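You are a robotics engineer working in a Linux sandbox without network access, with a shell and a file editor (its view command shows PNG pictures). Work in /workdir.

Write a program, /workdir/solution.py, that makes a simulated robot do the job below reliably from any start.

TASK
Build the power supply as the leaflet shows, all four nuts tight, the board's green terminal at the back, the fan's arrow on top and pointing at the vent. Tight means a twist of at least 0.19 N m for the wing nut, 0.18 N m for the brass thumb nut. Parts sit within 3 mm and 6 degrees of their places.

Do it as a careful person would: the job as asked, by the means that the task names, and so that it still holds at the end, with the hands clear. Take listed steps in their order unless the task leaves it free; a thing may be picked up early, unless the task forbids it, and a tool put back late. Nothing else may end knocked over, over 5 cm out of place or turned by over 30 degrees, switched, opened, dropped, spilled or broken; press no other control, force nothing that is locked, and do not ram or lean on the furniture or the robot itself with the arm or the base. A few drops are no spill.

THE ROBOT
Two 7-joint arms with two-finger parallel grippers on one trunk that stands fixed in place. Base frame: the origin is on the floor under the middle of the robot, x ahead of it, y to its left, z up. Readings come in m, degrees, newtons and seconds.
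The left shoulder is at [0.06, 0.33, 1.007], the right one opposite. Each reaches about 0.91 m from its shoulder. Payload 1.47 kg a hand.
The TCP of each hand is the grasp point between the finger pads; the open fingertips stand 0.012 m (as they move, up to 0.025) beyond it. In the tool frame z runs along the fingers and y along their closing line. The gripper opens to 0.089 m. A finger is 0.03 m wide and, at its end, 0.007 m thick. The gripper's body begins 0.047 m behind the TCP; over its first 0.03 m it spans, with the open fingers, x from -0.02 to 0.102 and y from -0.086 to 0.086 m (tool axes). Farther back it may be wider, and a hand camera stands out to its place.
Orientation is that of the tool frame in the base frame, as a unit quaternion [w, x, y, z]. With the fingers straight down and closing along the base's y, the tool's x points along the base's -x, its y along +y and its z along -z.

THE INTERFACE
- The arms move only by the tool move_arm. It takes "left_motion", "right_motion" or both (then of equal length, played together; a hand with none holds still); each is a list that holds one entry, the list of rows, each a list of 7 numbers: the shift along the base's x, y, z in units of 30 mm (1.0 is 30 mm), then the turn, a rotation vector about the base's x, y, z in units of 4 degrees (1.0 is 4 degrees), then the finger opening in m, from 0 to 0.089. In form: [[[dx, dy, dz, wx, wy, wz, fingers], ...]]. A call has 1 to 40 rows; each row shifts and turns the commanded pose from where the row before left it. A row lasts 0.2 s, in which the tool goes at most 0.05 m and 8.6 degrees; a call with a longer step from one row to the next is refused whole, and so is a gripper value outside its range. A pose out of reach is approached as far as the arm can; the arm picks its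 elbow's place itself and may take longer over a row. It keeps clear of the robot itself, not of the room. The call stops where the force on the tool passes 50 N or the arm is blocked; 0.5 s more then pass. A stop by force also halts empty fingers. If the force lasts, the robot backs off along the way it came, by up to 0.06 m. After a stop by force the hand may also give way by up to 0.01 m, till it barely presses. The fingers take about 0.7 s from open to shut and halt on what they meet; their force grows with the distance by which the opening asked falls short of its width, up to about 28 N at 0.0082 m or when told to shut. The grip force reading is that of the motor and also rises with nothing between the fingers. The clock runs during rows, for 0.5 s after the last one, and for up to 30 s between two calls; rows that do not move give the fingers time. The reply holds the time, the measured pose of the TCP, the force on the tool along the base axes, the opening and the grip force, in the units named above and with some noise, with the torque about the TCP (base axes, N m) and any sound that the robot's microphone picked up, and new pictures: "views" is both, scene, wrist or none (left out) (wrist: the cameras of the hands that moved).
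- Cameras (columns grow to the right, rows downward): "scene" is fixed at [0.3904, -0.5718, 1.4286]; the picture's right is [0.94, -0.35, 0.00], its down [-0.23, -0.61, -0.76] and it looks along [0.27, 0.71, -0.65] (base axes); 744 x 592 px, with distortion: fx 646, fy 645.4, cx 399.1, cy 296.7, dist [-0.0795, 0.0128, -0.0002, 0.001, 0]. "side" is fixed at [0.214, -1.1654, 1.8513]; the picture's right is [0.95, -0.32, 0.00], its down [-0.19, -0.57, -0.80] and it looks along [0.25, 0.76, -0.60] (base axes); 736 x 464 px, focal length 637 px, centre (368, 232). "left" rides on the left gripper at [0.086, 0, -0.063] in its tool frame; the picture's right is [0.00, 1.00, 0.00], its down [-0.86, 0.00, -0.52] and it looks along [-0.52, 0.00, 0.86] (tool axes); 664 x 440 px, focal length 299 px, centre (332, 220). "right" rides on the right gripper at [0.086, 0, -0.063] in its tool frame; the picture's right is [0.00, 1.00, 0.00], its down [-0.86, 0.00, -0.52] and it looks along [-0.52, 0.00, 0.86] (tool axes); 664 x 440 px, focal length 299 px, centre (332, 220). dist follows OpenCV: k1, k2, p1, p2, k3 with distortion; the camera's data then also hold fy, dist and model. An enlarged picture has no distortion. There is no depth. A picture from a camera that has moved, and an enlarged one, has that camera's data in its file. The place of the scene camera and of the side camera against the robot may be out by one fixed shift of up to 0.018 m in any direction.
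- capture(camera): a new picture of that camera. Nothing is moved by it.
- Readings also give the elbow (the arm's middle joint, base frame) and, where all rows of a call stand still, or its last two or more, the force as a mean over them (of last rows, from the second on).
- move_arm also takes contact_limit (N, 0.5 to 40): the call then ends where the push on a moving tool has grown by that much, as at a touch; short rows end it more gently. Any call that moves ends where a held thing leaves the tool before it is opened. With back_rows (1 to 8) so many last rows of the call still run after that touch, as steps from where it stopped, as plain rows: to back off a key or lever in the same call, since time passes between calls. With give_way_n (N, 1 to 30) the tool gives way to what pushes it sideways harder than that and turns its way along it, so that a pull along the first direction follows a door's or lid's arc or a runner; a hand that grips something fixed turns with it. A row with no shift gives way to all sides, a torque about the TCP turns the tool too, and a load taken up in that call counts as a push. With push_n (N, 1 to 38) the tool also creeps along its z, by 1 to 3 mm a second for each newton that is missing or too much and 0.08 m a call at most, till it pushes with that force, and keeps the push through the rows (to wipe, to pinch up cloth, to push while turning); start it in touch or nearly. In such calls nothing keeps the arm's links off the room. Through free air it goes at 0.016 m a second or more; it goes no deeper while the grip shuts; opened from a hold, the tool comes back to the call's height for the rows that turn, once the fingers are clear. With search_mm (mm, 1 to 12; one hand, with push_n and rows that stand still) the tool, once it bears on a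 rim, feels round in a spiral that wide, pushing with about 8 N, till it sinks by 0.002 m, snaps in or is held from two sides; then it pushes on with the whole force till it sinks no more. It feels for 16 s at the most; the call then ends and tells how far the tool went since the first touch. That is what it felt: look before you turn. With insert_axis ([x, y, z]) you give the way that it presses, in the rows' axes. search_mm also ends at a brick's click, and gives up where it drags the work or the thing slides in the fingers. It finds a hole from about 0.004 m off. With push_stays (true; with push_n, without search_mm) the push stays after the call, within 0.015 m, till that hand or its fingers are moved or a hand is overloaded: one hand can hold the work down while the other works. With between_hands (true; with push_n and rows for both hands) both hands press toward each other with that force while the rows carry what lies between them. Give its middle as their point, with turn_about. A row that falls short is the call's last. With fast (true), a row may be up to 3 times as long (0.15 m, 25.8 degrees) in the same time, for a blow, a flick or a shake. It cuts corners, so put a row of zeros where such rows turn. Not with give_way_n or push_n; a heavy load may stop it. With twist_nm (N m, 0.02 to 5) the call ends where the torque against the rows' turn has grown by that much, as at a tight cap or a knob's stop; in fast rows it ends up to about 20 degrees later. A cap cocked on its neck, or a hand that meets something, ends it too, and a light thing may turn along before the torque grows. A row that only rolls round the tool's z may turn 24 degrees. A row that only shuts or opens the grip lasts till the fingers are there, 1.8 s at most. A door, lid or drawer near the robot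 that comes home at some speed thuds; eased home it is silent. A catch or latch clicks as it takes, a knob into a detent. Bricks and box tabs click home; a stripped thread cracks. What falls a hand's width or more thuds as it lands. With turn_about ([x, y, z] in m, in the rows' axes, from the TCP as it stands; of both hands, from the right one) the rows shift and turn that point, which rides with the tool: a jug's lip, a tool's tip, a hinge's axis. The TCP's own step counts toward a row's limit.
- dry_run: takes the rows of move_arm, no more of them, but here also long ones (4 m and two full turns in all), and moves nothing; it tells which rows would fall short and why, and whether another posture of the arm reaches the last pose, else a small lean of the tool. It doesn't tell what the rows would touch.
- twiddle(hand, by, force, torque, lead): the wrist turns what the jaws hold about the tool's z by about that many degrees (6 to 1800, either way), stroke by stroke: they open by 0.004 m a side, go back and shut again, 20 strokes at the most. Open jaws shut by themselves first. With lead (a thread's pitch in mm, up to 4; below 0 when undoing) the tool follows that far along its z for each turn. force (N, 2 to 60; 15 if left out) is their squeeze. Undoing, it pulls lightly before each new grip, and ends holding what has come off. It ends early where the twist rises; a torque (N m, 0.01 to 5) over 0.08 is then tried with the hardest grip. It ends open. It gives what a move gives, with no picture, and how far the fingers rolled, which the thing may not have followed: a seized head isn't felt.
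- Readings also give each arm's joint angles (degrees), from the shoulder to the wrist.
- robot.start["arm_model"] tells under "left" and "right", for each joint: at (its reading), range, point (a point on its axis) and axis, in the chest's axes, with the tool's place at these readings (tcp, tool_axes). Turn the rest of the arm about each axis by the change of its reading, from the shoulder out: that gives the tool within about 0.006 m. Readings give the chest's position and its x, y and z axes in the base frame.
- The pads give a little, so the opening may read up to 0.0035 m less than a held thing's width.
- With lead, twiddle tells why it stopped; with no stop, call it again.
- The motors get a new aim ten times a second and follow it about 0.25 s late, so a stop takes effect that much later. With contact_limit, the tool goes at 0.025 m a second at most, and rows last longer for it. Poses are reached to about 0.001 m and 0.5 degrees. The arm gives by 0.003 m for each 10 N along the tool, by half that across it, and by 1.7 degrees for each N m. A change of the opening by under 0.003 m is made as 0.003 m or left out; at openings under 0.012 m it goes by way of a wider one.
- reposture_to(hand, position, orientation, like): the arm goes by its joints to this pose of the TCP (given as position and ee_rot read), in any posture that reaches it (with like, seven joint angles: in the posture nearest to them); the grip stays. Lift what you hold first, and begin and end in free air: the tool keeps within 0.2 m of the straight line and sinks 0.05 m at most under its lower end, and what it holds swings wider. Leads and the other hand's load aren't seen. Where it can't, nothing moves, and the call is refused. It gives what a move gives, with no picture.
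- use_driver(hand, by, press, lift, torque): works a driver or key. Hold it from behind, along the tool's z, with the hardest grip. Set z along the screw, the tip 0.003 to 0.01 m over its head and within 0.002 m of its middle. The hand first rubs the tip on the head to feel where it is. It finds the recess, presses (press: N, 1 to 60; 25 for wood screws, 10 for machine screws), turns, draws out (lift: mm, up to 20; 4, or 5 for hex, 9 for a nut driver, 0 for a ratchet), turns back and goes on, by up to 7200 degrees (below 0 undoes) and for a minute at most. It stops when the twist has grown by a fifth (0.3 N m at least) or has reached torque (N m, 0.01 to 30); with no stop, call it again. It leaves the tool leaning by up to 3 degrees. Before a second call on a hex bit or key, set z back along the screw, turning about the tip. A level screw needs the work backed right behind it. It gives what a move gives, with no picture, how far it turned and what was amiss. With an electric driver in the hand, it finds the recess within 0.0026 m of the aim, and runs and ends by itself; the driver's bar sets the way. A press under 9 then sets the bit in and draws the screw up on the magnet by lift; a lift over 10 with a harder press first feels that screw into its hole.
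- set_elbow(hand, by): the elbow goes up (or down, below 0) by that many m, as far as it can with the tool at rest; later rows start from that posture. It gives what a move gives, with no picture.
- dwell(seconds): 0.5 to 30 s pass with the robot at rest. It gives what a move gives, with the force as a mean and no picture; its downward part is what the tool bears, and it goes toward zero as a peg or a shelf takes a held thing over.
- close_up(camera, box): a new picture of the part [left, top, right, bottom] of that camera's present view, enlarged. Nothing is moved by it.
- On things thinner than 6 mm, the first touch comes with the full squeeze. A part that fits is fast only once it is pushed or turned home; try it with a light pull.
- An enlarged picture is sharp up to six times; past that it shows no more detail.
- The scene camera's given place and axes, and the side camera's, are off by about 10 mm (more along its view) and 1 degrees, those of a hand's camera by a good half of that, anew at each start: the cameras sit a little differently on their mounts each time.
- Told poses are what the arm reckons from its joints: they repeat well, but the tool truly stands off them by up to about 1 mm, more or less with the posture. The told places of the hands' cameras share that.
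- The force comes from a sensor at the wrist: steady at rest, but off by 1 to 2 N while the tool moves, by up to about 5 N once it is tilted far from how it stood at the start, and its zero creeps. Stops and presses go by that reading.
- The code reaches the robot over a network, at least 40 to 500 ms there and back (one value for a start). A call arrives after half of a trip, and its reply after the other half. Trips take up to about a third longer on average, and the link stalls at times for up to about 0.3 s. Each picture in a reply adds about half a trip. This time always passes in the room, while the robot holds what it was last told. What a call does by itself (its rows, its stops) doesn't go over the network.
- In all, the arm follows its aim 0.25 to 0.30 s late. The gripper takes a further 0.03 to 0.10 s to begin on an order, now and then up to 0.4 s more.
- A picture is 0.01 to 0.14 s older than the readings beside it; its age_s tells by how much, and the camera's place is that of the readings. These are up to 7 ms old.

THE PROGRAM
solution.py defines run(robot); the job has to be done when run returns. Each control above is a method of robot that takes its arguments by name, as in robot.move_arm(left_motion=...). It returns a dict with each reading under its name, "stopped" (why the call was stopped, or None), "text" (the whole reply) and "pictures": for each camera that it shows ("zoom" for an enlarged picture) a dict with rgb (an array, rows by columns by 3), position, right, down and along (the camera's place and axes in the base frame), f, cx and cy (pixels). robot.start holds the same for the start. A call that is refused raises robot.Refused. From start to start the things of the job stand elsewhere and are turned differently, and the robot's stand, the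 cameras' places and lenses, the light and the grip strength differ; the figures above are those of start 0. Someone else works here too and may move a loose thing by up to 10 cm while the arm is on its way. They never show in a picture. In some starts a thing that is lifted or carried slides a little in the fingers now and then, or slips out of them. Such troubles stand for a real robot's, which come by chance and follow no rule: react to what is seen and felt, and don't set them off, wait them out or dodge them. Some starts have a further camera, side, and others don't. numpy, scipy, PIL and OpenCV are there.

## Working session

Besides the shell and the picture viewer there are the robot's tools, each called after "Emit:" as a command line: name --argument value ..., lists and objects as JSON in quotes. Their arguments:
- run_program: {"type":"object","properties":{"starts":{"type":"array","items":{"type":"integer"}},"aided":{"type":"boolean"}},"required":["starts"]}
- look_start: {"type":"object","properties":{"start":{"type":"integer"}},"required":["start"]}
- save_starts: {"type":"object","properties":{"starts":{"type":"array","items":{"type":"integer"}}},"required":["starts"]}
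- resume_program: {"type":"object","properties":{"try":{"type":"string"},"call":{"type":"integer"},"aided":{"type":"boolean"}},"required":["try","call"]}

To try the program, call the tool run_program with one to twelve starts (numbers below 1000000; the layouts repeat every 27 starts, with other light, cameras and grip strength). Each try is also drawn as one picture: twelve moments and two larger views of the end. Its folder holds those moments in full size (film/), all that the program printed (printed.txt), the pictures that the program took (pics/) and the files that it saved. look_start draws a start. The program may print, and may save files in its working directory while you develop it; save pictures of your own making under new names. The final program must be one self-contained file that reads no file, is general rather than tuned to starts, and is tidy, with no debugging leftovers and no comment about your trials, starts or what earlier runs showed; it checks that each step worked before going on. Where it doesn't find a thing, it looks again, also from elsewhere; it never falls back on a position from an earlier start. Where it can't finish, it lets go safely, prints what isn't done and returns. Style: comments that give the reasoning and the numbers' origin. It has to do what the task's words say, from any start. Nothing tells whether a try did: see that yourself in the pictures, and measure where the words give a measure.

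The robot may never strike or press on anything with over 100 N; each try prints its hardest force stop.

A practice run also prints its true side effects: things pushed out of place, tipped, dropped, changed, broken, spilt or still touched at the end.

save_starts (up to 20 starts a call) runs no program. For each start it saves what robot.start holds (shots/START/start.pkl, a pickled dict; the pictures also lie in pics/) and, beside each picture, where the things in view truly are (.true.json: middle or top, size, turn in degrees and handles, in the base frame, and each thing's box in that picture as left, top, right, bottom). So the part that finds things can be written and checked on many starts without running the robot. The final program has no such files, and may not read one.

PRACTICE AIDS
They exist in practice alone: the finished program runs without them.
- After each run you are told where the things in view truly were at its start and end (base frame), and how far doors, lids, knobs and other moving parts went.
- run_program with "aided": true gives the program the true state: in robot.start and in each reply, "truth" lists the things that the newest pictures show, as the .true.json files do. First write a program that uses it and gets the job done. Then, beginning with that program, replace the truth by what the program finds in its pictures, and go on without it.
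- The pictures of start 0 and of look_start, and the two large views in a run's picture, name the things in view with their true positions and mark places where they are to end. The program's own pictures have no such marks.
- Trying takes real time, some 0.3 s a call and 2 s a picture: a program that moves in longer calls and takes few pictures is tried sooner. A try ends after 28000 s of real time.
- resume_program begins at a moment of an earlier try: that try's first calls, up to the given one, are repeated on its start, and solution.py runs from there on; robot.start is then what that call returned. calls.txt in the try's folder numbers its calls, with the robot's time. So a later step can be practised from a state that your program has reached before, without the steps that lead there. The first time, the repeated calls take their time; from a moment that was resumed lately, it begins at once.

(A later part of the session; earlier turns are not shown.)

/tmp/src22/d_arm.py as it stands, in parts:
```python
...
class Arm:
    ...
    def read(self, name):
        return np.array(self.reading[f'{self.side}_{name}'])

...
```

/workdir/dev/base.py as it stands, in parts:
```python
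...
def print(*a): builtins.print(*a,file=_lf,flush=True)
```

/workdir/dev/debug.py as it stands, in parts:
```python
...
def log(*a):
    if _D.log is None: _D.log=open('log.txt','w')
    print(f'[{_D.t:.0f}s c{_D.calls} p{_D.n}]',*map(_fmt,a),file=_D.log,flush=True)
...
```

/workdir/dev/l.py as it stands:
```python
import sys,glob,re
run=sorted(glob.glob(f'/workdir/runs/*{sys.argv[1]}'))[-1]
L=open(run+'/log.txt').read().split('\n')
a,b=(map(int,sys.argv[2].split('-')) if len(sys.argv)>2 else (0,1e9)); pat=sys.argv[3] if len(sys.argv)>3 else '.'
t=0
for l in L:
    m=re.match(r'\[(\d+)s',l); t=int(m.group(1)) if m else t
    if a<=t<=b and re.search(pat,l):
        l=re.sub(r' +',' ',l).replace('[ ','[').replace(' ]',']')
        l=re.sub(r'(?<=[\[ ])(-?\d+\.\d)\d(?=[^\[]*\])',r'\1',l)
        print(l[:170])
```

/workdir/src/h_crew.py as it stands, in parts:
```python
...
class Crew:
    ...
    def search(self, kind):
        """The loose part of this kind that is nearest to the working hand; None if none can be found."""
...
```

```bash
cd /workdir; cat > dev/stats3.py <<'E'
import glob,re,collections
for r in sorted(glob.glob('/workdir/runs/0[12][0-9]_*')):
    if int(r.split('/')[-1][:3])<20: continue
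    try: L=open(r+'/log.txt').read().split('\n')
    except: continue
    rest=None; pend=None
    for l in L:
        l=re.sub(r' +',' ',l).replace('[ ','[').replace(' ]',']'); l2=re.sub(r'(-?\d+\.\d)\d',r'\1',l)
        if m:=re.search(r'examine True wing nut.* t(\d+) y',l):
            rest=int(m.group(1))
            if pend: print(pend,'=>',rest); pend=None
        if m:=re.search(r'plan wing nut \w+ ([\d.]+) final (\w+) give (\d+) grip \[([\d.]+) *\] \[([\d.]+) *\] tilt (-?\d+) (-?\d+)',l): pl=m.groups()
        if 'take wing nut' in l and pl[2]=='7' and rest>110 and int(pl[5])<0:
            pend=r[-12:-9]+r[-3:]+' '+l.split(']')[0].split()[-1]+' w'+l2.split('width')[1].split()[1]+' '+l.split('force')[1]
        if pend and '] grip' in l: pend+=' G'+l2.split('wing nut')[1]
        if pend and '] lower' in l: pend+=' L'+l2.split('lower')[1].split(']')[0].split()[-1]
        if pend and 'TROUBLE' in l: pend+=' '+l.split()[-1]
E
python dev/stats3.py
```

```text
021246 p174 w36.0  [0.4 -2.2 2.8] G 0 0.8 0.8 [0.9 0. 0.5] [0.0 0.3 -0.2] L0.8 => 118
021246 p177 w10.0  [-0.1 1.7 8.1] G 18 0.9 0.3 [-2.4 -0.1 1.4] [1.9 15.8 -0.7] L-0.3 => 0
021247 p121 w36.0  [-0.6 -1. 3.4] fingers => 0
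021248 p88 w36.1  [-0.9 0.1 2.9] G 0 0.8 0.8 [0.2 0.0 0.4] [0.0 0.1 -0.5] L6.1 => 118
021248 p96 w36.1  [0.1 1.1 4.3] G 0 0.8 0.8 [0.3 0.0 0.4] [0.1 0.1 -0.6] L8.6 => 90
021248 p109 w36.1  [-0.8 0.4 3.1] fingers => 118
021248 p113 w36.1  [-1. -0.4 4.2] G 0 0.8 0.8 [0.6 0.0 0.5] [-0. 0.0 -0.4] L0.5 => 0
021248 p126 w36.1  [-1.2 0.2 3.6] G 0 0.8 0.8 [0.4 0.0 0.4] [0.0 0.1 -0.7] L0.0 => 0
021259 p105 w10.6  [-1.2 -0.9 8.9] G 14 0.9 0.3 [-2.0 -0.0 1.0] [1.3 15.2 -0.2] L-0.1 => 0
021259 p121 w13.5  [-0.3 2.3 5.4] G 4 0.3 0.2 [-3.4 0.0 4.4] [-0.0 -0.1 0.0] L5.6 => 0
021263 p103 w36.0  [-0.1 0.7 2.4] G 0 0.8 0.8 [0.6 -0.0 0.5] [-0.1 0.2 0.0] L0.0 => 0
022285 p128 w35.9  [-0.1 0.1 3.2] fingers => 118
022285 p135 w35.9  [-0.8 1.3 2.] fingers => 119
022285 p142 w35.9  [0. 0. 3.7] G 0 0.8 0.8 [0.0 -0.0 0.4] [-0.2 0.0 0.4] L0.3 => 0
022293 p107 w36.0  [-1. -2.3 6.3] G 7 0.3 0.1 [-4.3 0.0 7.9] [0.0 -0.1 -0.0] L6.7 => 0
023301 p119 w35.9  [3.4 0.5 4.] fingers => 118
023301 p127 w13.7  [0.5 0.9 1.7] G 4 0.2 0.2 [-3.7 -0.0 4.1] [0. 0.1 -0.0] L6.7 => 0
023304 p141 w36.1  [-0.4 0.4 3.] G 0 0.8 0.8 [0.3 0.0 0.5] [-0.0 0.1 -0.4] L-0.3 => 0
023315 p105 w0.0  [-0.9 -1.7 2.2] nut => 118
023317 p103 w13.6  [0.3 0.4 2.5] G 0 0.1 0.1 [-0.3 -0.0 -0.0] [0.0 -0.1 -0.1] L6.4 => 44
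```

```bash
cd /workdir; python dev/l.py 023_start301 0-9999 'TROUBLE|CHECK|SOUND|SURVEY' | cut -c1-200; python dev/l.py 023_start301 2380-9999 'plan|take|examine True|grip|arrow|seated' | cut -c1-130 | tail -32; python dev/l.py 023_start289 0-9999 'TROUBLE|SURVEY' | cut -c1-200
```

```text
[179s c74 p38] SURVEY (boa0.95 fan0.92 rub0.86 rub0.93 spa0.98 spa0.99 spa0.99 spa0.99 ste0.78 ste0.91 thu0.81 thu0.83 tra0.64 tra0.76 win0.70 win0.84)
[179s c74 p38] SURVEY (boa0.95 fan0.92 rub0.86 rub0.93 spa0.98 spa0.99 spa0.99 spa0.99 ste0.78 ste0.91 thu0.81 thu0.83 tra0.64 tra0.76 win0.70 win0.84)
[179s c74 p38] CHECKPOINT 74 survey
[236s c100 p41] CHECKPOINT 100 spacer
[264s c111 p42] SOUND heard: thud
[266s c112 p42] TROUBLE the spacer slipped out of the fingers
[306s c132 p47] TROUBLE the spacer is not where it was
[358s c158 p53] CHECKPOINT 158 spacer
[416s c187 p56] CHECKPOINT 187 spacer
[464s c210 p59] CHECKPOINT 210 spacer
[535s c248 p63] CHECKPOINT 248 board
[563s c263 p64] TROUBLE the thumb nut slipped out of the fingers
[696s c331 p80] CHECKPOINT 331 thumb nut
[1037s c468 p86] CHECKPOINT 468 thumb nut
[1242s c569 p91] CHECKPOINT 569 rubber pad
[1295s c594 p94] CHECKPOINT 594 rubber pad
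[1345s c618 p97] CHECKPOINT 618 transformer
[1397s c641 p100] CHECKPOINT 641 transformer
[1444s c666 p103] CHECKPOINT 666 steel disc
[1493s c693 p106] CHECKPOINT 693 steel disc
[1600s c745 p112] CHECKPOINT 745 wing nut
[1848s c852 p119] TROUBLE the wing nut slipped out of the fingers
[2062s c932 p133] CHECKPOINT 932 wing nut
[2291s c1033 p139] SOUND heard: thud
[2293s c1034 p139] TROUBLE the fan slipped out of the fingers
[2568s c1161 p163] SOUND heard: thud
[2570s c1162 p163] TROUBLE the fan slipped out of the fingers
[2643s c1200 p171] CHECKPOINT 1200 fan
[2383s c1073 p149] grip fan 0 0.83 0.83 [-0.4 0.0 0.5] [0.0 -0.1 -0.0]
[2400s c1084 p150] examine True fan 1.00 102.14 [122.8 -171.0 20.6] tilt 0.64 0 TRUE[0.1 1.5 0.3] t180 y30.0
[2419s c1092 p153] arrow [0. 0. 0. 0. -61.5 -61.5 -123. -123.] [545.1 27.6 782.0 88.4 23.4 23.0]
[2419s c1092 p153] plan fan right 9.59 final False give 3 grip [20.] [0.6] tilt 46 -45 spare 104.31
[2430s c1096 p153] examine True fan 0.86 86.21 [121.8 -170.9 20.7] tilt 90.39 0 TRUE[0.1 0.5 0.3] t180 y30.0
[2430s c1096 p154] plan fan right 8.10 final False give 3 grip [20.] [0.6] tilt 45 -45 spare 104.41
[2443s c1101 p154] take fan width 20.00 19.90 force [0.1 -0.1 0.]
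[2450s c1104 p154] grip fan 0 0.83 0.83 [-0.2 0.0 0.4] [0.1 -0.1 -0.0]
[2464s c1113 p155] examine True fan 1.00 101.50 [122.1 -170.8 20.4] tilt 0.65 0 TRUE[-0. 0.7 0.5] t90 y30.0
[2481s c1121 p158] arrow [0. 0. 0. 0. -61.5 -61.5 -123. -123.] [545.3 28.4 781.8 88.4 23.1 22.8]
[2481s c1121 p158] plan fan right 9.59 final False give 3 grip [20.] [0.6] tilt 46 -45 spare 105.13
[2492s c1125 p158] examine True fan 0.86 85.42 [121.5 -171.1 20.4] tilt 90.30 0 TRUE[0.2 0.1 0.5] t90 y30.0
[2492s c1125 p159] plan fan right 8.10 final False give 3 grip [20.] [0.6] tilt 45 -45 spare 104.42
[2506s c1130 p159] take fan width 20.00 19.90 force [0.4 0.4 -0.2]
[2512s c1133 p159] grip fan 0 0.84 0.84 [-0.1 0.0 0.3] [0.0 -0.2 -0.1]
[2530s c1144 p160] examine True fan 1.00 101.42 [122.4 -170.7 20.4] tilt 0.63 0 TRUE[-0.2 1. 0.5] t0 y30.0
[2538s c1148 p162] arrow [41.6 26.9 0. 0. 0. 0. -61.5 -61.5] [560.0 2.3 751.4 0.6 0.2 30.0]
[2538s c1148 p162] plan fan left 3.98 final True give 18 grip [60.] [1.0] tilt 30 30 spare 167.34
[2550s c1154 p162] examine True fan 0.90 134.64 [121.8 -170.6 21.4] tilt 0.05 0 TRUE[-0.2 0.4 -0.5] t0 y30.0
[2550s c1154 p163] plan fan left 2.50 final True give 18 grip [60.] [1.0] tilt 30 30 spare 170.60
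[2564s c1159 p163] take fan width 60.00 60.00 force [1.8 0.8 3.4]
[2572s c1165 p163] seated fan 0.26 [0.2 0.2 3.4] yaw -85.57 TRUE[-170.3 -7.6 -9.5] t0 y30.0
[2576s c1168 p164] seated fan 0.32 [0.3 0.0 19.9] yaw -85.84 TRUE[-169.3 -8.3 -10.3] t0 y30.0
[2581s c1171 p165] seated fan 0.26 [-0.1 0.6 11.2] yaw -85.75 TRUE[-169.6 -7.1 -9.2] t0 y30.0
[2589s c1176 p167] examine True fan 0.98 154.23 [122.0 -169.8 21.3] tilt 0.05 0 TRUE[0.1 0.7 -0.3] t0 y30.0
[2589s c1176 p168] arrow [58.3 6.2 0. -24.5 0. -24.5 0. -24.5] [560.9 2.3 752.2 0.0 0.0 30.1]
[2589s c1176 p168] plan fan left 3.98 final True give 18 grip [60.] [1.0] tilt 30 30 spare 169.28
[2598s c1180 p168] examine True fan 0.93 143.23 [121.9 -169.8 21.4] tilt 0.04 0 TRUE[0.1 0.5 -0.3] t0 y30.0
[2598s c1180 p169] plan fan left 2.48 final True give 18 grip [60.] [1.0] tilt 30 30 spare 169.72
[2611s c1185 p169] take fan width 60.00 60.00 force [1.8 0.1 1.5]
[2619s c1188 p169] grip fan 0 0.61 0.61 [0.1 -0.0 -0.1] [-0.0 0.0 0.1]
[2643s c1200 p170] seated fan 0.92 [-0.4 0.0 -0.7] yaw -85.35 TRUE[-1. 0. -1.4] t0 y-85.0
[141s c77 p43] SURVEY (boa0.90 fan0.92 rub0.83 rub0.89 spa0.94 spa0.96 spa0.96 spa0.99 ste0.81 ste0.84 thu0.69 thu0.88 tra0.79 tra0.82 win0.63 win0.89)
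[141s c77 p43] SURVEY (boa0.90 fan0.92 rub0.83 rub0.89 spa0.94 spa0.96 spa0.96 spa0.99 ste0.81 ste0.84 thu0.69 thu0.88 tra0.79 tra0.82 win0.63 win0.89)
[404s c240 p64] TROUBLE the fingers missed the spacer
[434s c264 p69] TROUBLE the fingers missed the spacer
[467s c291 p74] TROUBLE the fingers missed the spacer
[598s c371 p89] TROUBLE the spacer is not where it was
[1027s c602 p110] TROUBLE there is no way to take the thumb nut
```

View /workdir/runs/023_start301/film.png

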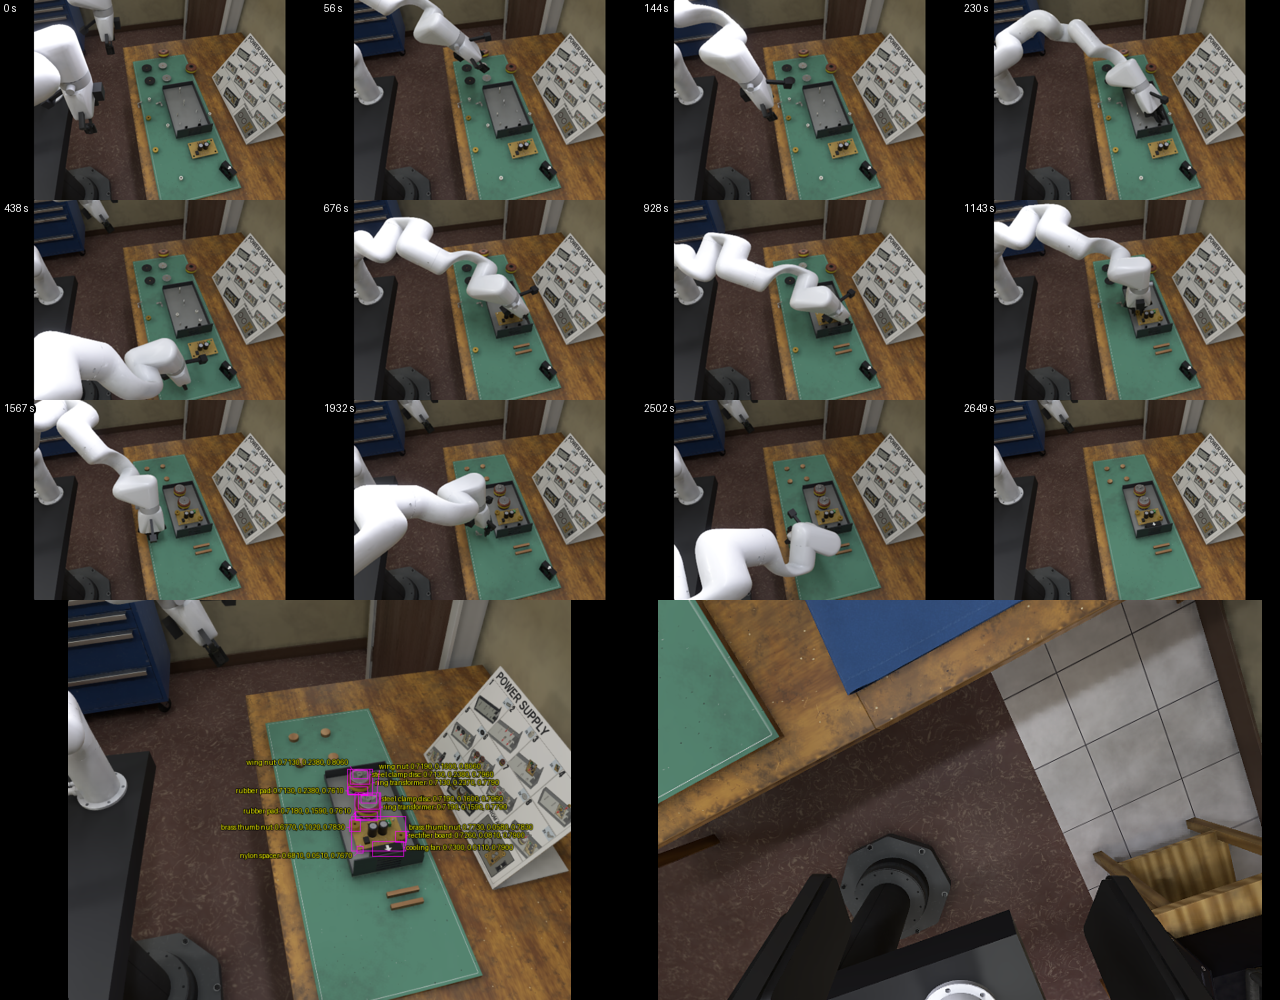

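```bash
cd /workdir && wc -l src/*.py && cat src/k_run.py && grep -n "2\.5" src/i_fitter.py && grep -n "def forget" -A12 src/f_bench.py
```

```text
   127 src/a_geometry.py
   109 src/b_models.py
   236 src/c_vision.py
   221 src/d_arm.py
   157 src/e_kinds.py
   271 src/f_bench.py
   227 src/g_plan.py
   233 src/h_crew.py
   265 src/i_fitter.py
   159 src/j_screw.py
    25 src/k_run.py
  2030 total


def run(robot):
    builder = Builder(robot)
    undone = [(kind, spot) for kind, spots in STEPS for spot in spots]
    try:
        builder.find_chassis()
        builder.find_leaflet()
        builder.survey()
        log('SURVEY',sorted(p.kind.name[:3]+f'{p.share:.2f}' for p in builder.bench.loose))  #DEV
        # A part that has been overlooked could be run into, so look for it now.
        for kind in KIT:
            builder.survey(300, stray=kind)
        log('SURVEY',sorted(p.kind.name[:3]+f'{p.share:.2f}' for p in builder.bench.loose)); checkpoint(builder,'survey')  #DEV
        for step in undone.copy():
            if builder.do_step(*step):
                undone.remove(step)
    except Trouble as trouble:
        print(f'Giving up: {trouble}.')
        log('GIVING UP', traceback.format_exc())  #DEV
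    for _ in range(3):
        with attempt():
            if builder.working:
                builder.park(builder.working)
    print(f'Not done: {", ".join(kind.name for kind, _ in undone)}.' if undone else 'The power supply is built.')
86:        deeper = 2.5 if flat else 0 if move.grip.firm[0] else 1
88:        if short < 2.5:
90:            arm.play([arm.aim] * (2 + 2 * flat), [width + 2.5] * (2 * flat) + [0, 0])
95:        if short >= 2.5 or not least < arm.width < width + 4:
233:                           for shift in ring(2.5, 7.5, corners=12)]
243:            if confirmed and norm(aside) < 2.5 and abs(best.height) < kind.thread + 2.5:
260:    def forget(self, part):
261-        """Strikes a loose part off, noting where to look for it first."""
262-        self.loose.remove(part)
263-        self.lost.append((part.kind, part.middle))
264-
265-    def missing(self, kind):
266-        """How many of the kit's parts of this kind are not accounted for."""
267-        return KIT[kind] - sum(part.kind is kind for part in self.loose + self.fitted)
268-
269-    def doubtful(self):
270-        """The loose parts whose outline may be a chance pattern, the worst first."""
271-        return sorted((part for part in self.loose if part.share < 0.76), key=lambda part: part.share)
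```

```bash
cd /workdir && cat src/i_fitter.py
```

```text
# ---------------------------------------------------------------------------
# Handling the parts.
# ---------------------------------------------------------------------------

def way_out(tool):
    """The most upward direction in which the fingers slide off what lies between them."""
    way = Z - tool[2, 1] * tool[:3, 1]
    return way / norm(way)


class Fitter(Crew):
    """Takes the parts to their seats."""

    def confirm(self, arm, part):
        """Looks at a loose part from where the hand is, else from above, and returns it as it lies now."""
        self.bench.forget(part)
        for span in (15, 30):
            if span > 15:
                # Glare or a dark ground may hide it from here.
                arm = self.overlook(part.middle + next(self.asides), 230)
            guess = Part(part.kind, part.pose, part.spread[:3], part.spread[3:], part.raised, part.foot)
            if seen := self.examine(arm, part.middle, [part.kind], span, [guess], part.kind):
                break
        else:
            raise Trouble(f'the {part.kind.name} is not where it was')
        self.bench.lost.pop()
        unmoved = bool(norm(seen.middle - part.middle) < 5)
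        seen.cleared = part.cleared and unmoved
        if seen.kind is FAN:
            seen.views += part.views * unmoved
            if not read_arrow(seen) and part.views and not unmoved:
                raise Trouble('the fan has been moved')
        return seen

    def approach(self, part, spot):
        """Brings a hand over whatever is to be moved next for this part, and returns that move."""
        if part.kind is FAN:
            self.read_fan(part)
        looked = None
        for look in range(8):
            if not (move := plan(self.bench, self.arms, part, self.bench.seat(spot))):
                break
            arm, hover = move.arm, self.hover(move.arm, move.tool, 40)
            log('plan', move.part.kind.name, arm.side, move.cost, 'final', move.target.final, 'give', move.target.give, 'grip', move.grip.width, move.grip.cost, 'tilt', tilt_of(move.tool), tilt_of(move.end @ move.grip.tool[0]), 'spare', arm.spare_reach(move.tool))  #DEV
            # The arm's errors change with its posture, so the last look should be from near the grip.
            near = len(arm.way(arm.aim, hover, 25, 25)) == 1 or look > 3
            self.travel(arm, hover)
            if near and looked == (arm, move.part):
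                return move
            seen = self.confirm(arm, move.part)
            if look > 2 and seen.lies_like(move.part) and arm.at(hover):
                # Where there is barely room, each new look may upset the plan. Keep this one, and only shift it.
                move.part, move.tool = seen, frame((seen.middle - move.part.middle) * (1, 1, 0)) @ move.tool
                return move
            part, looked = seen if move.part is part else part, (arm, seen)
        for other in {part, *self.bench.doubtful()} & {*self.bench.loose}:
            self.bench.forget(other)
        raise Trouble(f'there is no way to take the {part.kind.name}')

    @staticmethod
    def lower(arm, goal, way, careful):
        """Comes down along the way to the goal, the last stretch slowly. Returns by how much a touch kept it short."""
        near = frame(way * careful) @ goal
        # The force reading wavers by 2 N while the arm moves.
        if not arm.glide(near, step=5, rest=1, contact_limit=5):
            arm.settle(near)
            arm.shift(-way * careful, step=1.5, rest=1, contact_limit=4)
        log('lower', arm.pose[:3, 3] - goal[:3, 3], arm.read('ft_force'), str(arm.reading['stopped'])[:18])  #DEV
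        return (arm.pose - goal)[:3, 3] @ way

    def withdraw(self, arm, opening):
        """Lets go and draws the hand up, to where it can open fully and look."""
        arm.grip(opening)
        arm.shift(way_out(arm.aim) * 20, step=7)
        arm.glide(self.hover(arm, arm.aim, 20), rest=1)
        arm.grip(OPEN)

    def take(self, move):
        arm, part, width = move.arm, move.part, move.grip.width[0]
        opening, way = min(width + 2 * move.gap, OPEN), way_out(move.tool)
        arm.glide(frame(way * (arm.aim - move.tool)[2, 3] / way[2]) @ move.tool, opening, rest=3)
        # The fingertips have to brush the ground for a loose pinch, and to press on it for a part that lies flat.
        flat = bool(np.ptp(placed(part.pose, part.shape.points)[:, 2]) < 6) and not part.raised
        deeper = 2.5 if flat else 0 if move.grip.firm[0] else 1
        short = self.lower(arm, frame(-deeper * way) @ move.tool, way, 6) - deeper
        if short < 2.5:
            # Jaws that arrive at full speed jump over a thin edge.
            arm.play([arm.aim] * (2 + 2 * flat), [width + 2.5] * (2 * flat) + [0, 0])
        log('take', part.kind.name, 'width', width, arm.width, 'force', arm.read('ft_force'))  #DEV
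        snap(arm.look((placed(arm.pose, 20 * Z), 50))[0], [part], 'take') if abs(width - arm.width) > 2 else None  #DEV
        # The pads give by up to 3.5 mm; in a loose pinch the part may swivel till a thin place is held.
        least = width - 5 if move.grip.firm[0] else 2
        if short >= 2.5 or not least < arm.width < width + 4:
            self.bench.misses.append(move.tool)
            part.cleared = False
            self.withdraw(arm, opening)
            raise Trouble(f'the fingers missed the {part.kind.name}')
        self.bench.loose.remove(part)
        # The shutting jaws have centred the part between them; the rest of the arm's error stays in the grip.
        move.grip.tool[0] = move.grip.tool[0] @ frame((inv(move.tool) @ arm.pose)[:3, 3] * (1, 0, 1))
        arm.shift(way * 15, step=4)

    def check_hold(self, move):
        """Raises Trouble if the part has left the fingers."""
        arm = move.arm
        if arm.width < 2:
            self.bench.lost.append((move.part.kind, np.r_[arm.pose[:2, 3], MAT_Z]))
            arm.grip(OPEN)
            raise Trouble(f'the {move.part.kind.name} slipped out of the fingers')

    def carry(self, move, pose):
        """Brings the held part over this pose, low enough for a good look."""
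        load = placed(inv(move.grip.tool[0]), move.part.shape.points)
        try:
            self.cross(move.arm, self.hover(move.arm, pose @ move.grip.tool[0], 12, load), load)
        finally:
            self.check_hold(move)

    def sight(self, move):
        """Measures how the part is held and where the chassis is. Returns the tool pose for setting the part down."""
        arm, kind = move.arm, move.part.kind
        expected = inv(move.grip.tool[0])
        close, = arm.look((placed(arm.pose @ expected, kind.shape.middle), kind.shape.radius + 25))
        held = grip_seen(close, kind, expected)
        if held is not None:
            move.grip.tool[0] = inv(held)
            log('held', vs_truth(kind, placed(close.tool @ held, kind.shape.middle)))  #DEV
        elif move.target.final:
            return None
        if move.target.final:
            close.screens += [*self.bench.screens(), (kind.shape, close.tool @ held)]
            motion = self.bench.follow_chassis(arm.look(None, screens=close.screens[1:]) + [close])
            if motion is None:
                return None
            move.end = motion @ move.end
        stop = Stop(move.end[None], self.bench.relief(self.bench.bodies()), move.target.give + 4)
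        costs, poses = stop.best(arm, move.grip)
        return poses[0] @ move.grip.tool[0] if np.isfinite(costs[0]) else None

    @staticmethod
    def start_nut(arm, axis, free):
        """Gives a nut on its stud a first turn. Returns whether it then withstands a light pull."""
        if arm.read('ft_force')[2] < free + 2:
            arm.shift(-2 * Z, step=0.7, contact_limit=3)
        start = frame(-0.7 * Z) @ arm.pose
        arm.play([turned_about(axis, -angle * Z) @ start for angle in np.linspace(0, FIRST_TURN, 7)])
        pulls = [arm.read('ft_force')[2] - free]  #DEV
        # The arm gives by half a millimetre for each newton. Pull in steps, since 9 N would lift the chassis.
        rest = arm.pose
        for lift in (2, 3.5, 5, 6.5):
            arm.glide(frame(lift * Z) @ rest, rest=2)
            pulls.append(arm.read('ft_force')[2] - free)  #DEV
            if arm.read('ft_force')[2] < free - 3.5:
                log('start nut True', pulls)  #DEV
                arm.glide(rest)
                return True
        log('start nut False', pulls)  #DEV
        return False

    def put(self, move, spot):
        """Sets the held part down at the move's target. Returns whether that worked; if not, it is still held."""
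        arm, kind = move.arm, move.part.kind
        # After a miss, feel a little way round the place that the pictures show.
        for nudge in ((0, 0, 0), (0, 0, 0), *ring(1.3, 0, corners=5)[[0, 2, 4, 1, 3]]):
            self.carry(move, move.end)
            tool = self.sight(move)
            self.check_hold(move)
            if tool is None:
                return False
            tool = frame(nudge) @ tool
            above = frame(Z * (arm.aim - tool)[2, 3]) @ tool
            arm.glide(above, step=10, rest=2)
            free = arm.read('ft_force')[2]
            if not move.target.final:
                self.lower(arm, tool, Z, 6)
                return True
            height = (tool @ inv(move.grip.tool[0]) @ frame(kind.shape.middle)
                      - self.bench.seat(spot) @ frame(kind.shape.middle))[2, 3]
            short = self.lower(arm, tool, Z, kind.entry - height + 3)
            height += short
            self.check_hold(move)
            # A picture can have the part 5 mm too low, so a touch even well under the stud's tip may be a miss.
            on_tip = short > 1.7 and height > kind.entry - 7 and not kind.thread
            if height < 1.2 * kind.thread + kind.drop + 1 and not on_tip:
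                if not kind.thread or self.start_nut(arm, move.end[:3, 3] + nudge, free):
                    return True
            arm.glide(above, step=5)
        return False

    def transfer(self, move, spot):
        """Makes one move. A part that can't be left at the move's target is taken back."""
        arm, part, done = move.arm, move.part, False
        self.take(move)
        with attempt():
            done = self.put(move, spot)
        if not (done or arm.opening):
            with attempt():
                self.carry(move, move.tool @ inv(move.grip.tool[0]))
        if arm.opening:
            return
        if not done:
            # Should the way back have been blocked, this sets it down where the hand is.
            self.lower(arm, frame(Z * (move.tool - arm.aim)[2, 3]) @ arm.aim, Z, 15)
        left = Part(part.kind, arm.pose @ inv(move.grip.tool[0]), raised=0 if done else part.raised)
        left.cleared = done
        self.bench.loose.append(left)
        self.withdraw(arm, min(arm.width + 2 * GAP, OPEN))
        if done and move.target.final:
            self.bench.forget(left)
        else:
            self.confirm(arm, left)

    def seated(self, kind, spot):
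        """Looks at a seat, also from elsewhere if need be. Returns the part as it sits there, or None."""
        bench, arm = self.bench, self.working
        from_here = bool(norm((arm.aim - bench.seat(spot))[:2, 3]) < 70)
        for offset in [None] * from_here + [*ring(70, 0, corners=3)]:
            if offset is not None:
                arm = self.overlook(bench.seat(spot)[:3, 3] + offset, 250)
                bench.follow_chassis(arm.look(None, screens=bench.screens()))
            seat = bench.seat(spot)
            middle = placed(seat, kind.shape.middle)
            view, = arm.look((middle, kind.shape.radius + 15), screens=bench.screens())
            # Also try it higher up, where a nut starts and where anything else may have stuck.
            trials = [Part(kind, frame(height * Z) @ seat @ turn, (0.4, 0.4, 2), (0.7, 0.7, 10))
                      for height in np.linspace(0, kind.thread or kind.drop, 3)
                      for turn in ALL_TURNS[:12 if kind.fold == 2 else 1]]
            if kind is DISC:
                # It can hang askew from the tip of its bolt, one edge down on the transformer.
                trials += [Part(kind, seat @ frame(shift, 8 * np.cross(Z, shift)), 2, 6)
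                           for shift in ring(2.5, 7.5, corners=12)]
            for trial in trials:
                fit([trial], [(trial, view)], (2, 1, 0.5))
                trial.rate(view)
            best = max(trials, key=lambda trial: trial.share)
            *aside, best.height = best.middle - middle
            log('seated', kind.name, best.share, best.middle - middle, 'yaw', azimuth(best.pose[:, 0]), vs_truth(kind, middle))  #DEV
            snap(view, [best], f'seated {best.share:.2f}')  #DEV
            # An empty seat confirms a third of the outline at most, a disc that hangs over it far more.
            confirmed = best.share > (0.7 if kind is DISC else 0.43)
            if confirmed and norm(aside) < 2.5 and abs(best.height) < kind.thread + 2.5:
                return best
        if best.share > 0.8:
            # It is stuck, and will have to be taken again.
            bench.add(best)
        return None

    def fit_part(self, kind, spot):
        """Gets one part of this kind onto its seat and returns it."""
        for _ in range(16):
            move = None
            with attempt():
                if not (part := self.search(kind)):
                    break
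                move = self.approach(part, spot)
                self.transfer(move, spot)
            # Even a part that slipped out may have landed on its seat, and a mishap may have shifted the chassis.
            with attempt():
                if move and move.target.final and (part := self.seated(kind, spot)):
                    self.bench.fitted.append(part)
                    self.bench.lost, self.bench.misses = [], []
                    return part
        raise Trouble(f'no {kind.name} could be brought to its place')
```

```bash
cd /workdir && cat src/h_crew.py src/j_screw.py
```

```text
# ---------------------------------------------------------------------------
# Getting about and looking.
# ---------------------------------------------------------------------------

class Crew:
    """Both arms at the bench. One works while the other waits at its side."""

    def __init__(self, robot):
        self.arms = [Arm(robot, 'right'), Arm(robot, 'left')]
        self.bench, self.working = None, None
        # A second look is never taken from the same place, where it would be fooled in the same way.
        self.asides = itertools.cycle(ring(45, 0, corners=5)[[0, 2, 4, 1, 3]])

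    # Getting about

    @staticmethod
    def raised(arm, pose, level):
        """The pose at that level or higher, drawn in as far as the arm's reach demands."""
        pose = frame(Z * max(level - pose[2, 3], 0)) @ pose
        while arm.spare_reach(pose) < 6:
            pose = frame((arm.shoulder - pose[:3, 3]) * (0.005, 0.005, 0)) @ pose
        return pose

    def gate(self, arm, pose):
        """A high pose in front of the leaflet, from which the arm can swing freely."""
        behind = placed(inv(self.bench.pose), pose[:3, 3])[1]
        place = pose[:3, 3] - max(behind, 0) * self.bench.pose[:3, 1]
        return self.raised(arm, frame(place) @ aimed(arm.bearing(place) + arm.lean_and_spin(pose)[1], 15), 950)

    @staticmethod
    def outline(opening, load):
        """Points round the hand and its load, and the room to leave under them; a load may slide down by 13 mm."""
        points = hand_points(round(opening), round(opening))
        return (np.vstack(points), 8) if load is None else (np.vstack([*points, load]), 18)

    def cross(self, arm, goal, load=None):
        """Up, across and down in straight lines, no higher than needed."""
        relief, (points, room) = self.bench.relief(self.bench.bodies()), self.outline(arm.width, load)
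        for level in range(760, 1100, 15):
            corners = [self.raised(arm, pose, level) for pose in (arm.aim, goal)]
            if relief.intrusion(points, np.array(arm.way(*corners, 12, 5)), 10).max() < -room:
                break
        way = [arm.aim]
        for corner in (*corners, goal):
            if not np.allclose(corner, way[-1]):
                # The motors lag, so a row's rest keeps them from cutting the corner.
                way += arm.way(way[-1], corner, 45 if load is None else 25) + [corner]
        if stopped := arm.play(way[1:]):
            raise Trouble(f'the {arm.side} arm was stopped: {stopped}')

    def travel(self, arm, goal):
        """Takes the empty hand to the goal. A long way is made by the joints, which keeps the elbow up."""
        if self.working not in (None, arm):
            self.park(self.working)
        self.working = arm
        if len(arm.way(arm.aim, goal)) > 4:
            self.cross(arm, self.gate(arm, arm.aim))
            arm.swing(self.gate(arm, goal))
        self.cross(arm, goal)
        if not arm.at(goal, 5):
            arm.aim = arm.pose
            raise Trouble(f'the {arm.side} arm fell short')

    def park(self, arm):
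        place = np.array([400, 470 * np.sign(arm.shoulder[1]), 1030])
        if self.bench:
            self.cross(arm, self.gate(arm, arm.aim))
        if not arm.swing(frame(place) @ aimed(arm.bearing(place), 20)):
            raise Trouble(f'the {arm.side} arm cannot get out of the way')
        self.working = None

    def hover(self, arm, tool, least, load=None):
        """The pose over the tool pose, by the least height or more, at which the hand and its load are clear."""
        points, room = self.outline(OPEN if load is None else arm.width, load)
        height = self.bench.relief(self.bench.bodies()).intrusion(points, tool, 10) + room + 2
        return self.raised(arm, tool, tool[2, 3] + max(height, least))

    def overlook(self, point, distance):
        """Brings a camera over the point, that of the working arm if it is near enough. Returns its arm."""
        for arm in sorted(self.arms, key=lambda arm: norm(point - arm.shoulder) - 100 * (arm is self.working)):
            square = azimuth(self.bench.pose[:3, 1]) - arm.bearing(point)
            if (pose := arm.vantage(point, distance, square)) is not None:
                self.travel(arm, pose)
                return arm
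        raise Trouble('neither camera can get there')

    # Looking

    def find_chassis(self):
        """Finds the chassis, and with its help measures how each camera sits on its hand."""
        right, left = self.arms
        self.park(left)
        for side in (0, 200, -200):
            right.swing(right.vantage(np.array([620, side, FLOOR_Z]), 420, -20))
            first, = right.look(None)
            trials = [slide(CHASSIS, [frame((x, y, FLOOR_Z), yaw * Z) for yaw in range(-126, -53, 4)], first, 85)[:1]
                      for x in (620, 740) for y in range(side - 240, side + 241, 120)]
            pose = max(sum(trials, []), key=lambda trial: trial[0])[1]
            chassis = Estimate(pose, (30, 30, 0.2), (0.02, 0.02, 10), CHASSIS)
            if self.calibrate(right, chassis, 60, [first]):
                break
        else:
            raise Trouble('the chassis is nowhere to be seen')
        self.bench = Bench(Estimate(chassis.pose, (0.4, 0.4, 0.1), (0.02, 0.02, 0.1), CHASSIS))
        self.park(right)
        if not any(self.calibrate(left, self.bench.chassis, spin, []) for spin in (-60, -20, 20)):
            raise Trouble('the left camera cannot be calibrated')
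        self.working = left

    @staticmethod
    def calibrate(arm, chassis, spin, earlier):
        pose = arm.vantage(chassis.pose[:3, 3], 230, spin)
        if pose is None or not arm.swing(pose):
            return False
        views = arm.look(None, (placed(pose, 10 * Z), 45))
        calibrate(views)
        fit([chassis], [(chassis, view) for view in earlier], (12, 6, 3))
        share = calibrate(earlier + views, chassis)
        log('cal', arm.side, share, agreement(chassis, views[:1])[0], pv(inv(CAMERA_MOUNT) @ arm.mount.pose), pv(chassis.pose))  #DEV
        return share > 0.5 and agreement(chassis, views[:1])[0] > 0.55

    def find_leaflet(self):
        """The leaflet stands close behind the mat, and the hands must not knock it over."""
        bench = self.bench
        for side in (0, 120, -120):
            view, = self.overlook(bench.point(side, 130), 420).look(None)
            poses = [frame((0, 180, TABLE_Z - FLOOR_Z), (0, 0, yaw)) for yaw in range(-24, 25, 2)]
            trials = [Estimate(pose, (20, 20, 2), (0.5, 0.5, 4), LEAFLET)
                      for _, pose in slide(LEAFLET, bench.pose @ poses, view, 170)[:3]]
            for trial in trials:
                fit([trial], [(trial, view)], (12, 6, 3, 2))
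                trial.share = agreement(trial, [view])[0]
            bench.leaflet = [max(trials + bench.leaflet, key=lambda trial: trial.share)]
            log('leaflet', bench.leaflet[0].share, pv(inv(bench.pose) @ bench.leaflet[0].pose))  #DEV
            snap(view, bench.leaflet, 'leaflet')  #DEV
            if bench.leaflet[0].share > 0.4:
                return

    def examine(self, arm, point, kinds, span, guesses=(), stray=None):
        """Takes an enlarged picture of the point and notes the part that lies there, if any.

        stray: a kind of which one may have fallen, and may lean on something in any attitude.
        """
        radius = max(kind.shape.radius for kind in kinds) + span
        view, = arm.look((point, radius), screens=self.bench.screens())
        part = self.bench.recognise(view, point, kinds, span, guesses)
        if not part and stray in kinds:
            part = self.bench.recognise(view, point, [stray], span, anyhow=True)
        if part and not self.bench.add(part):
            part = None
        if part and part.kind is FAN:
            part.views = [view]
        for b in self.bench.last_trials[:1]: log('examine', bool(part), b.kind.name, b.share, b.evidence, placed(inv(self.bench.chassis.pose), b.middle), 'tilt', angle_between(Z, b.pose[:3, 2]), b.raised, vs_truth(b.kind, b.middle) if part else ''); snap(view, [b], f'{bool(part)} {b.kind.name} {b.share:.2f}')  #DEV
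        return part

    def scan(self, point, distance, stray):
        """Looks down on the bench round the point and examines whatever stands out from the ground."""
        bench, arm = self.bench, self.overlook(point, distance)
        view, = arm.look(None)
        snap(view, [], 'scan')  #DEV
        for group, span, misses in ((LARGE, 35, 2), (SMALL, 12, 3)):
            kinds, tried = [kind for kind in group if sum(part.kind is kind for part in bench.fitted) < KIT[kind]], []
            while kinds and misses:
                grid, odd = bench.oddities(view, large=group is LARGE)
                odd[~view.inside(view.project(grid)[0], 1.2 * span * view.f / distance + 10)] = 0
                odd[norm(grid - point, axis=-1) > 0.7 * distance] = 0
                for spot in tried:
                    odd[norm(grid - spot, axis=-1) < 1.5 * span] = 0
                if odd.max() < (0.1 if stray in group else 0.22):
                    break
                tried.append(grid.reshape(-1, 3)[odd.argmax()])
                misses -= not self.examine(arm, tried[-1], kinds, span, stray=stray)
        for part in bench.doubtful():
            if bench.missing(part.kind) < 0:
                bench.loose.remove(part)

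    def survey(self, distance=340, outward=0, stray=None):
        """Scans the whole bench, out along one row and back along the other, or until the stray kind is complete."""
        stations = [(110, 40), (330, 40), (310, -120), (100, -120)]
        stations += [(-x, y) for x, y in reversed(stations)]
        # Begin on the side of the arm that is at work.
        side = 1 if self.working is self.arms[0] else -1
        for x, y in stations:
            if not stray or self.bench.missing(stray) > 0:
                with attempt():
                    self.scan(self.bench.point(side * (x + np.sign(x) * outward), y, -10), distance, stray)

    def comb(self, kind, place, reach):
        """Examines the chassis piece by piece round the place, since a scan is blind to what lies on fitted parts."""
        points = placed(self.bench.chassis.pose, box(range(-110, 111, 55), (-35, 35), (15,)))
        for point in sorted(points, key=lambda point: norm(point - place)):
            if self.bench.missing(kind) > 0 and norm(point - place) < reach:
                self.examine(self.overlook(point + next(self.asides) / 2, 260), point, [kind], 33, stray=kind)

    def search(self, kind):
        """The loose part of this kind that is nearest to the working hand; None if none can be found."""
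        bench = self.bench
        # Whatever has gone from sight may still be in the hand's way.
        while bench.lost:
            stray, place = bench.lost.pop()
            if bench.missing(stray) > 0:
                self.scan(place + next(self.asides), 280, stray)
                self.comb(stray, place, 100)
        for distance, outward in ((300, 0), (290, 70), (320, -50)):
            if not any(part.kind is kind for part in bench.loose):
                if outward:
                    # It may have been taken for something else, so start afresh, from other places.
                    bench.loose.clear()
                    self.survey(distance + 40, outward / 2)
                self.survey(distance, outward, kind)
                self.comb(kind, bench.point(0, 0), np.inf)
        return min((part for part in bench.loose if part.kind is kind), default=None,
                   key=lambda part: norm(part.middle - self.working.aim[:3, 3]))

    def read_fan(self, fan):
        """Looks at one narrow side of the fan after another till it is clear where its arrow is."""
        normals = [(fan.pose @ roll)[:3, 2] for roll in FAN_ROLLS]
        for normal in sorted((normal for normal in normals if abs(normal[2]) < 0.7), key=lambda normal: normal[0]):
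            if read_arrow(fan):
                break
            for arm in sorted(self.arms, key=lambda arm: arm is not self.working):
                # An upright hand looks back at a far side, a hand that is tipped forward looks on at a near one.
                spin = wrapped(azimuth(normal) - arm.bearing(fan.middle))
                spin, tilts = (spin, (5, 15)) if abs(spin) < 110 else (wrapped(spin + 180), (70, 62))
                if (pose := arm.vantage(fan.middle, 240, spin, tilts)) is not None:
                    self.travel(arm, self.hover(arm, pose, 0))
                    fan.views += arm.look((fan.middle, 60), screens=self.bench.screens())
                    snap(fan.views[-1], [fan], 'round')  #DEV
                    break
        read_arrow(fan)
        log('arrow', fan.votes, pv(fan.pose))  #DEV


# ---------------------------------------------------------------------------
# Screwing the nuts down.
# ---------------------------------------------------------------------------

# The task asks for 0.18 and 0.19 N m, and a reading is good to 0.02. A full grip slips on a thumb nut at 0.2 to 0.3.
SLIGHT_TWIST, ENOUGH_TWIST, FULL_TWIST = 0.08, 0.21, 0.3


class Spanner:
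    """A hand that turns one nut in strokes. Angles count clockwise from the start of a stroke."""

    def __init__(self, strokes, nut, axis):
        self.arm, self.tool, self.length = strokes.arm, strokes.tool, strokes.length
        self.kind, self.axis, self.opening = nut.kind, axis, strokes.width + 2 * nut.kind.sweep
        self.angle, self.height = strokes.angle if nut.kind.fold else 0, nut.height

    def pose(self, angle):
        return frame(Z * max(self.height, 0)) @ turned_about(self.axis, -angle * Z) @ self.tool

    def arc(self, by, pitch):
        """Rows that turn by this much. One that only rolls the tool may turn 24 degrees, any other 8.6."""
        rolling = self.tool[2, 2] < -0.9999 and norm(self.tool[:2, 3] - self.axis[:2]) < 1
        count = 1 + int(abs(by) / (23 if rolling else 8.4))
        for _ in range(count):
            self.angle += by / count
            self.height -= pitch * by / count / 360
            yield self.pose(self.angle)

    def turn(self, by, **limits):
        """Turns the nut and follows it down its thread, whose pitch is 1 mm."""
        halfway = self.angle + by / 2
        stopped = self.arm.play(list(self.arc(by, 1)), **limits)
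        if stopped:
            angle = halfway - turn_of(self.arm.pose @ inv(self.pose(halfway)))[2]
            self.angle, self.height = angle, self.height + (self.angle - angle) / 360
        return stopped

    def take_anew(self):
        """Opens, goes back to where the nut can be gripped again and shuts."""
        arm = self.arm
        # The robot's own aim sinks a little each time that the fingers let go.
        arm.aim = frame(0.5 * Z * (arm.pose - arm.aim)[2, 3]) @ arm.aim
        rows = [arm.aim] * (2 if self.kind.fold else 1) + list(self.arc(-min(self.angle, self.length), 0))
        if arm.play(rows + rows[-1:] * 2, [self.opening] * (len(rows) + 1) + [0]) or arm.width < 1:
            raise Trouble(f'the fingers lost the {self.kind.name}')

    def run_down(self, height):
        """Turns the free-running nut quickly, down to this height or till it resists."""
        # With a leaning tool, the force's error of 2 N shows as a twist that grows along the stroke.
        limit = 0.17 + 0.012 * angle_between(self.tool[:3, 2], -Z)
        while self.height > height + 0.01:
            if self.angle > self.length - 0.1:
                self.take_anew()
            if self.turn(min(self.length - self.angle, 360 * (self.height - height)), twist_nm=limit):
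                log('RESISTS', self.height)  #DEV
                return

    def tighten(self):
        """Turns on in steps, for two turns at most, till the nut is tight. Returns the greatest twist."""
        arm = self.arm
        if not self.kind.fold:
            self.take_anew()
        arm.grip(arm.width + 10)
        zero = np.mean([arm.twist] + [arm.call('dwell', seconds=0.5) or arm.twist for _ in range(2)])
        arm.grip(0)
        twists, lowest = [0], self.height - 2
        # The jaws slip round a thumb nut, biting hardest every 30 degrees; 25 steps under load pass two such places.
        while max(twists) < FULL_TWIST and self.height > lowest and np.sum(np.array(twists) > SLIGHT_TWIST) < 25:
            near = max(twists[-6:]) > SLIGHT_TWIST
            end = self.length + OVERRUN * bool(self.kind.fold and near)
            if self.angle > end - 0.1:
                # Wings under load lag behind the jaws, so it takes a new look to grip them again.
                if self.kind.fold and end % 90:
                    break
                self.take_anew()
            # On its seat, the twist grows by about 0.013 N m a degree.
            self.turn(min(2 if near else 15, end - self.angle))
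            twist = arm.twist - zero
            if twist > max(*twists, ENOUGH_TWIST):
                arm.call('dwell', seconds=0.5)
                twist = (twist + arm.twist - zero) / 2
            twists.append(twist)
        log('tighten', self.kind.name, 'grip', arm.read('gripper_force'), arm.width, 'height', self.height, 'max', max(twists), 'n', len(twists), *(round(100 * t) for t in twists[-40:]))  #DEV
        return max(twists)


class Builder(Fitter):
    """Does the whole job."""

    def look_at_nut(self, nut, spot):
        """Brings the nut's pose and height up to date. Returns whether it is on its stud."""
        self.bench.follow_chassis(self.working.look(None, screens=self.bench.screens()))
        if seen := self.seated(nut.kind, spot):
            nut.pose, nut.height = seen.pose, seen.height
        return bool(seen)

    def spanner_for(self, nut, spot, arms, last):
        """Brings a hand over the nut, ready to turn it."""
        seat = self.bench.seat(spot)
        if not (strokes := plan_strokes(self.bench, arms, nut, seat, last)):
            raise Trouble(f'no hand can turn the {nut.kind.name}')
        spanner = Spanner(strokes, nut, seat[:3, 3])
        log('strokes', strokes.arm.side, strokes.length, strokes.cost, 'tilt', tilt_of(strokes.tool), 'angle', spanner.angle)  #DEV
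        self.travel(spanner.arm, self.hover(spanner.arm, spanner.pose(spanner.length / 2), 30))
        return spanner

    def work(self, spanner, counted):
        """Grips the nut, turns it and lets go. Returns the greatest twist."""
        arm, kind, tool = spanner.arm, spanner.kind, spanner.pose(spanner.angle)
        arm.glide(frame(Z * (arm.aim - tool)[2, 3]) @ tool, spanner.opening, rest=3)
        try:
            if self.lower(arm, tool, Z, 6) > 2.5:
                raise Trouble(f'the fingers landed on the {kind.name}')
            arm.grip(0)
            # A hand that leans far holds only one wing well, so it leaves the tightening to a stroke of its own.
            if counted and kind.fold and spanner.length == 90 and spanner.height > 1:
                spanner.run_down(0.02)
                return SLIGHT_TWIST
            spanner.run_down(0.1 if counted else 1)
            twist = spanner.tighten()  #DEV
            return overtighten(spanner) or twist  #DEV
            return spanner.tighten()
        finally:
            self.withdraw(arm, spanner.opening)

    def screw(self, nut, spot):
        """Screws a started nut down. Returns whether it is tight on its seat; None if it has left its stud."""
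        # Counting the turns tells what is left of the thread; pictures tell it only to a millimetre.
        left = nut.kind.thread - FIRST_TURN / 360
        for _ in range(7):
            with attempt():
                arm = self.spanner_for(nut, spot, self.arms, left == 0).arm
                if not self.look_at_nut(nut, spot):
                    return None
                if counted := left is not None:
                    nut.height = left
                spanner, left = self.spanner_for(nut, spot, [arm], left == 0), None
                twist = self.work(spanner, counted)
                if not self.look_at_nut(nut, spot):
                    return None
                if twist >= SLIGHT_TWIST and nut.height < 2.5:
                    if twist > ENOUGH_TWIST + 0.05 * bool(nut.kind.fold):
                        return True
                    left = 0
        return False

    def do_step(self, kind, spot):
        """Fits one part. Returns False for a nut that is on its stud but could not be tightened."""
        for _ in range(3):
            part = self.fit_part(kind, spot)
            checkpoint(self, kind.name)  #DEV
            tight = not kind.thread or self.screw(part, spot)
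            if tight is not None:
                return tight
            self.bench.fitted.remove(part)
            self.bench.lost.append((kind, part.middle))
        raise Trouble(f'the {kind.name} does not stay on its stud')
```

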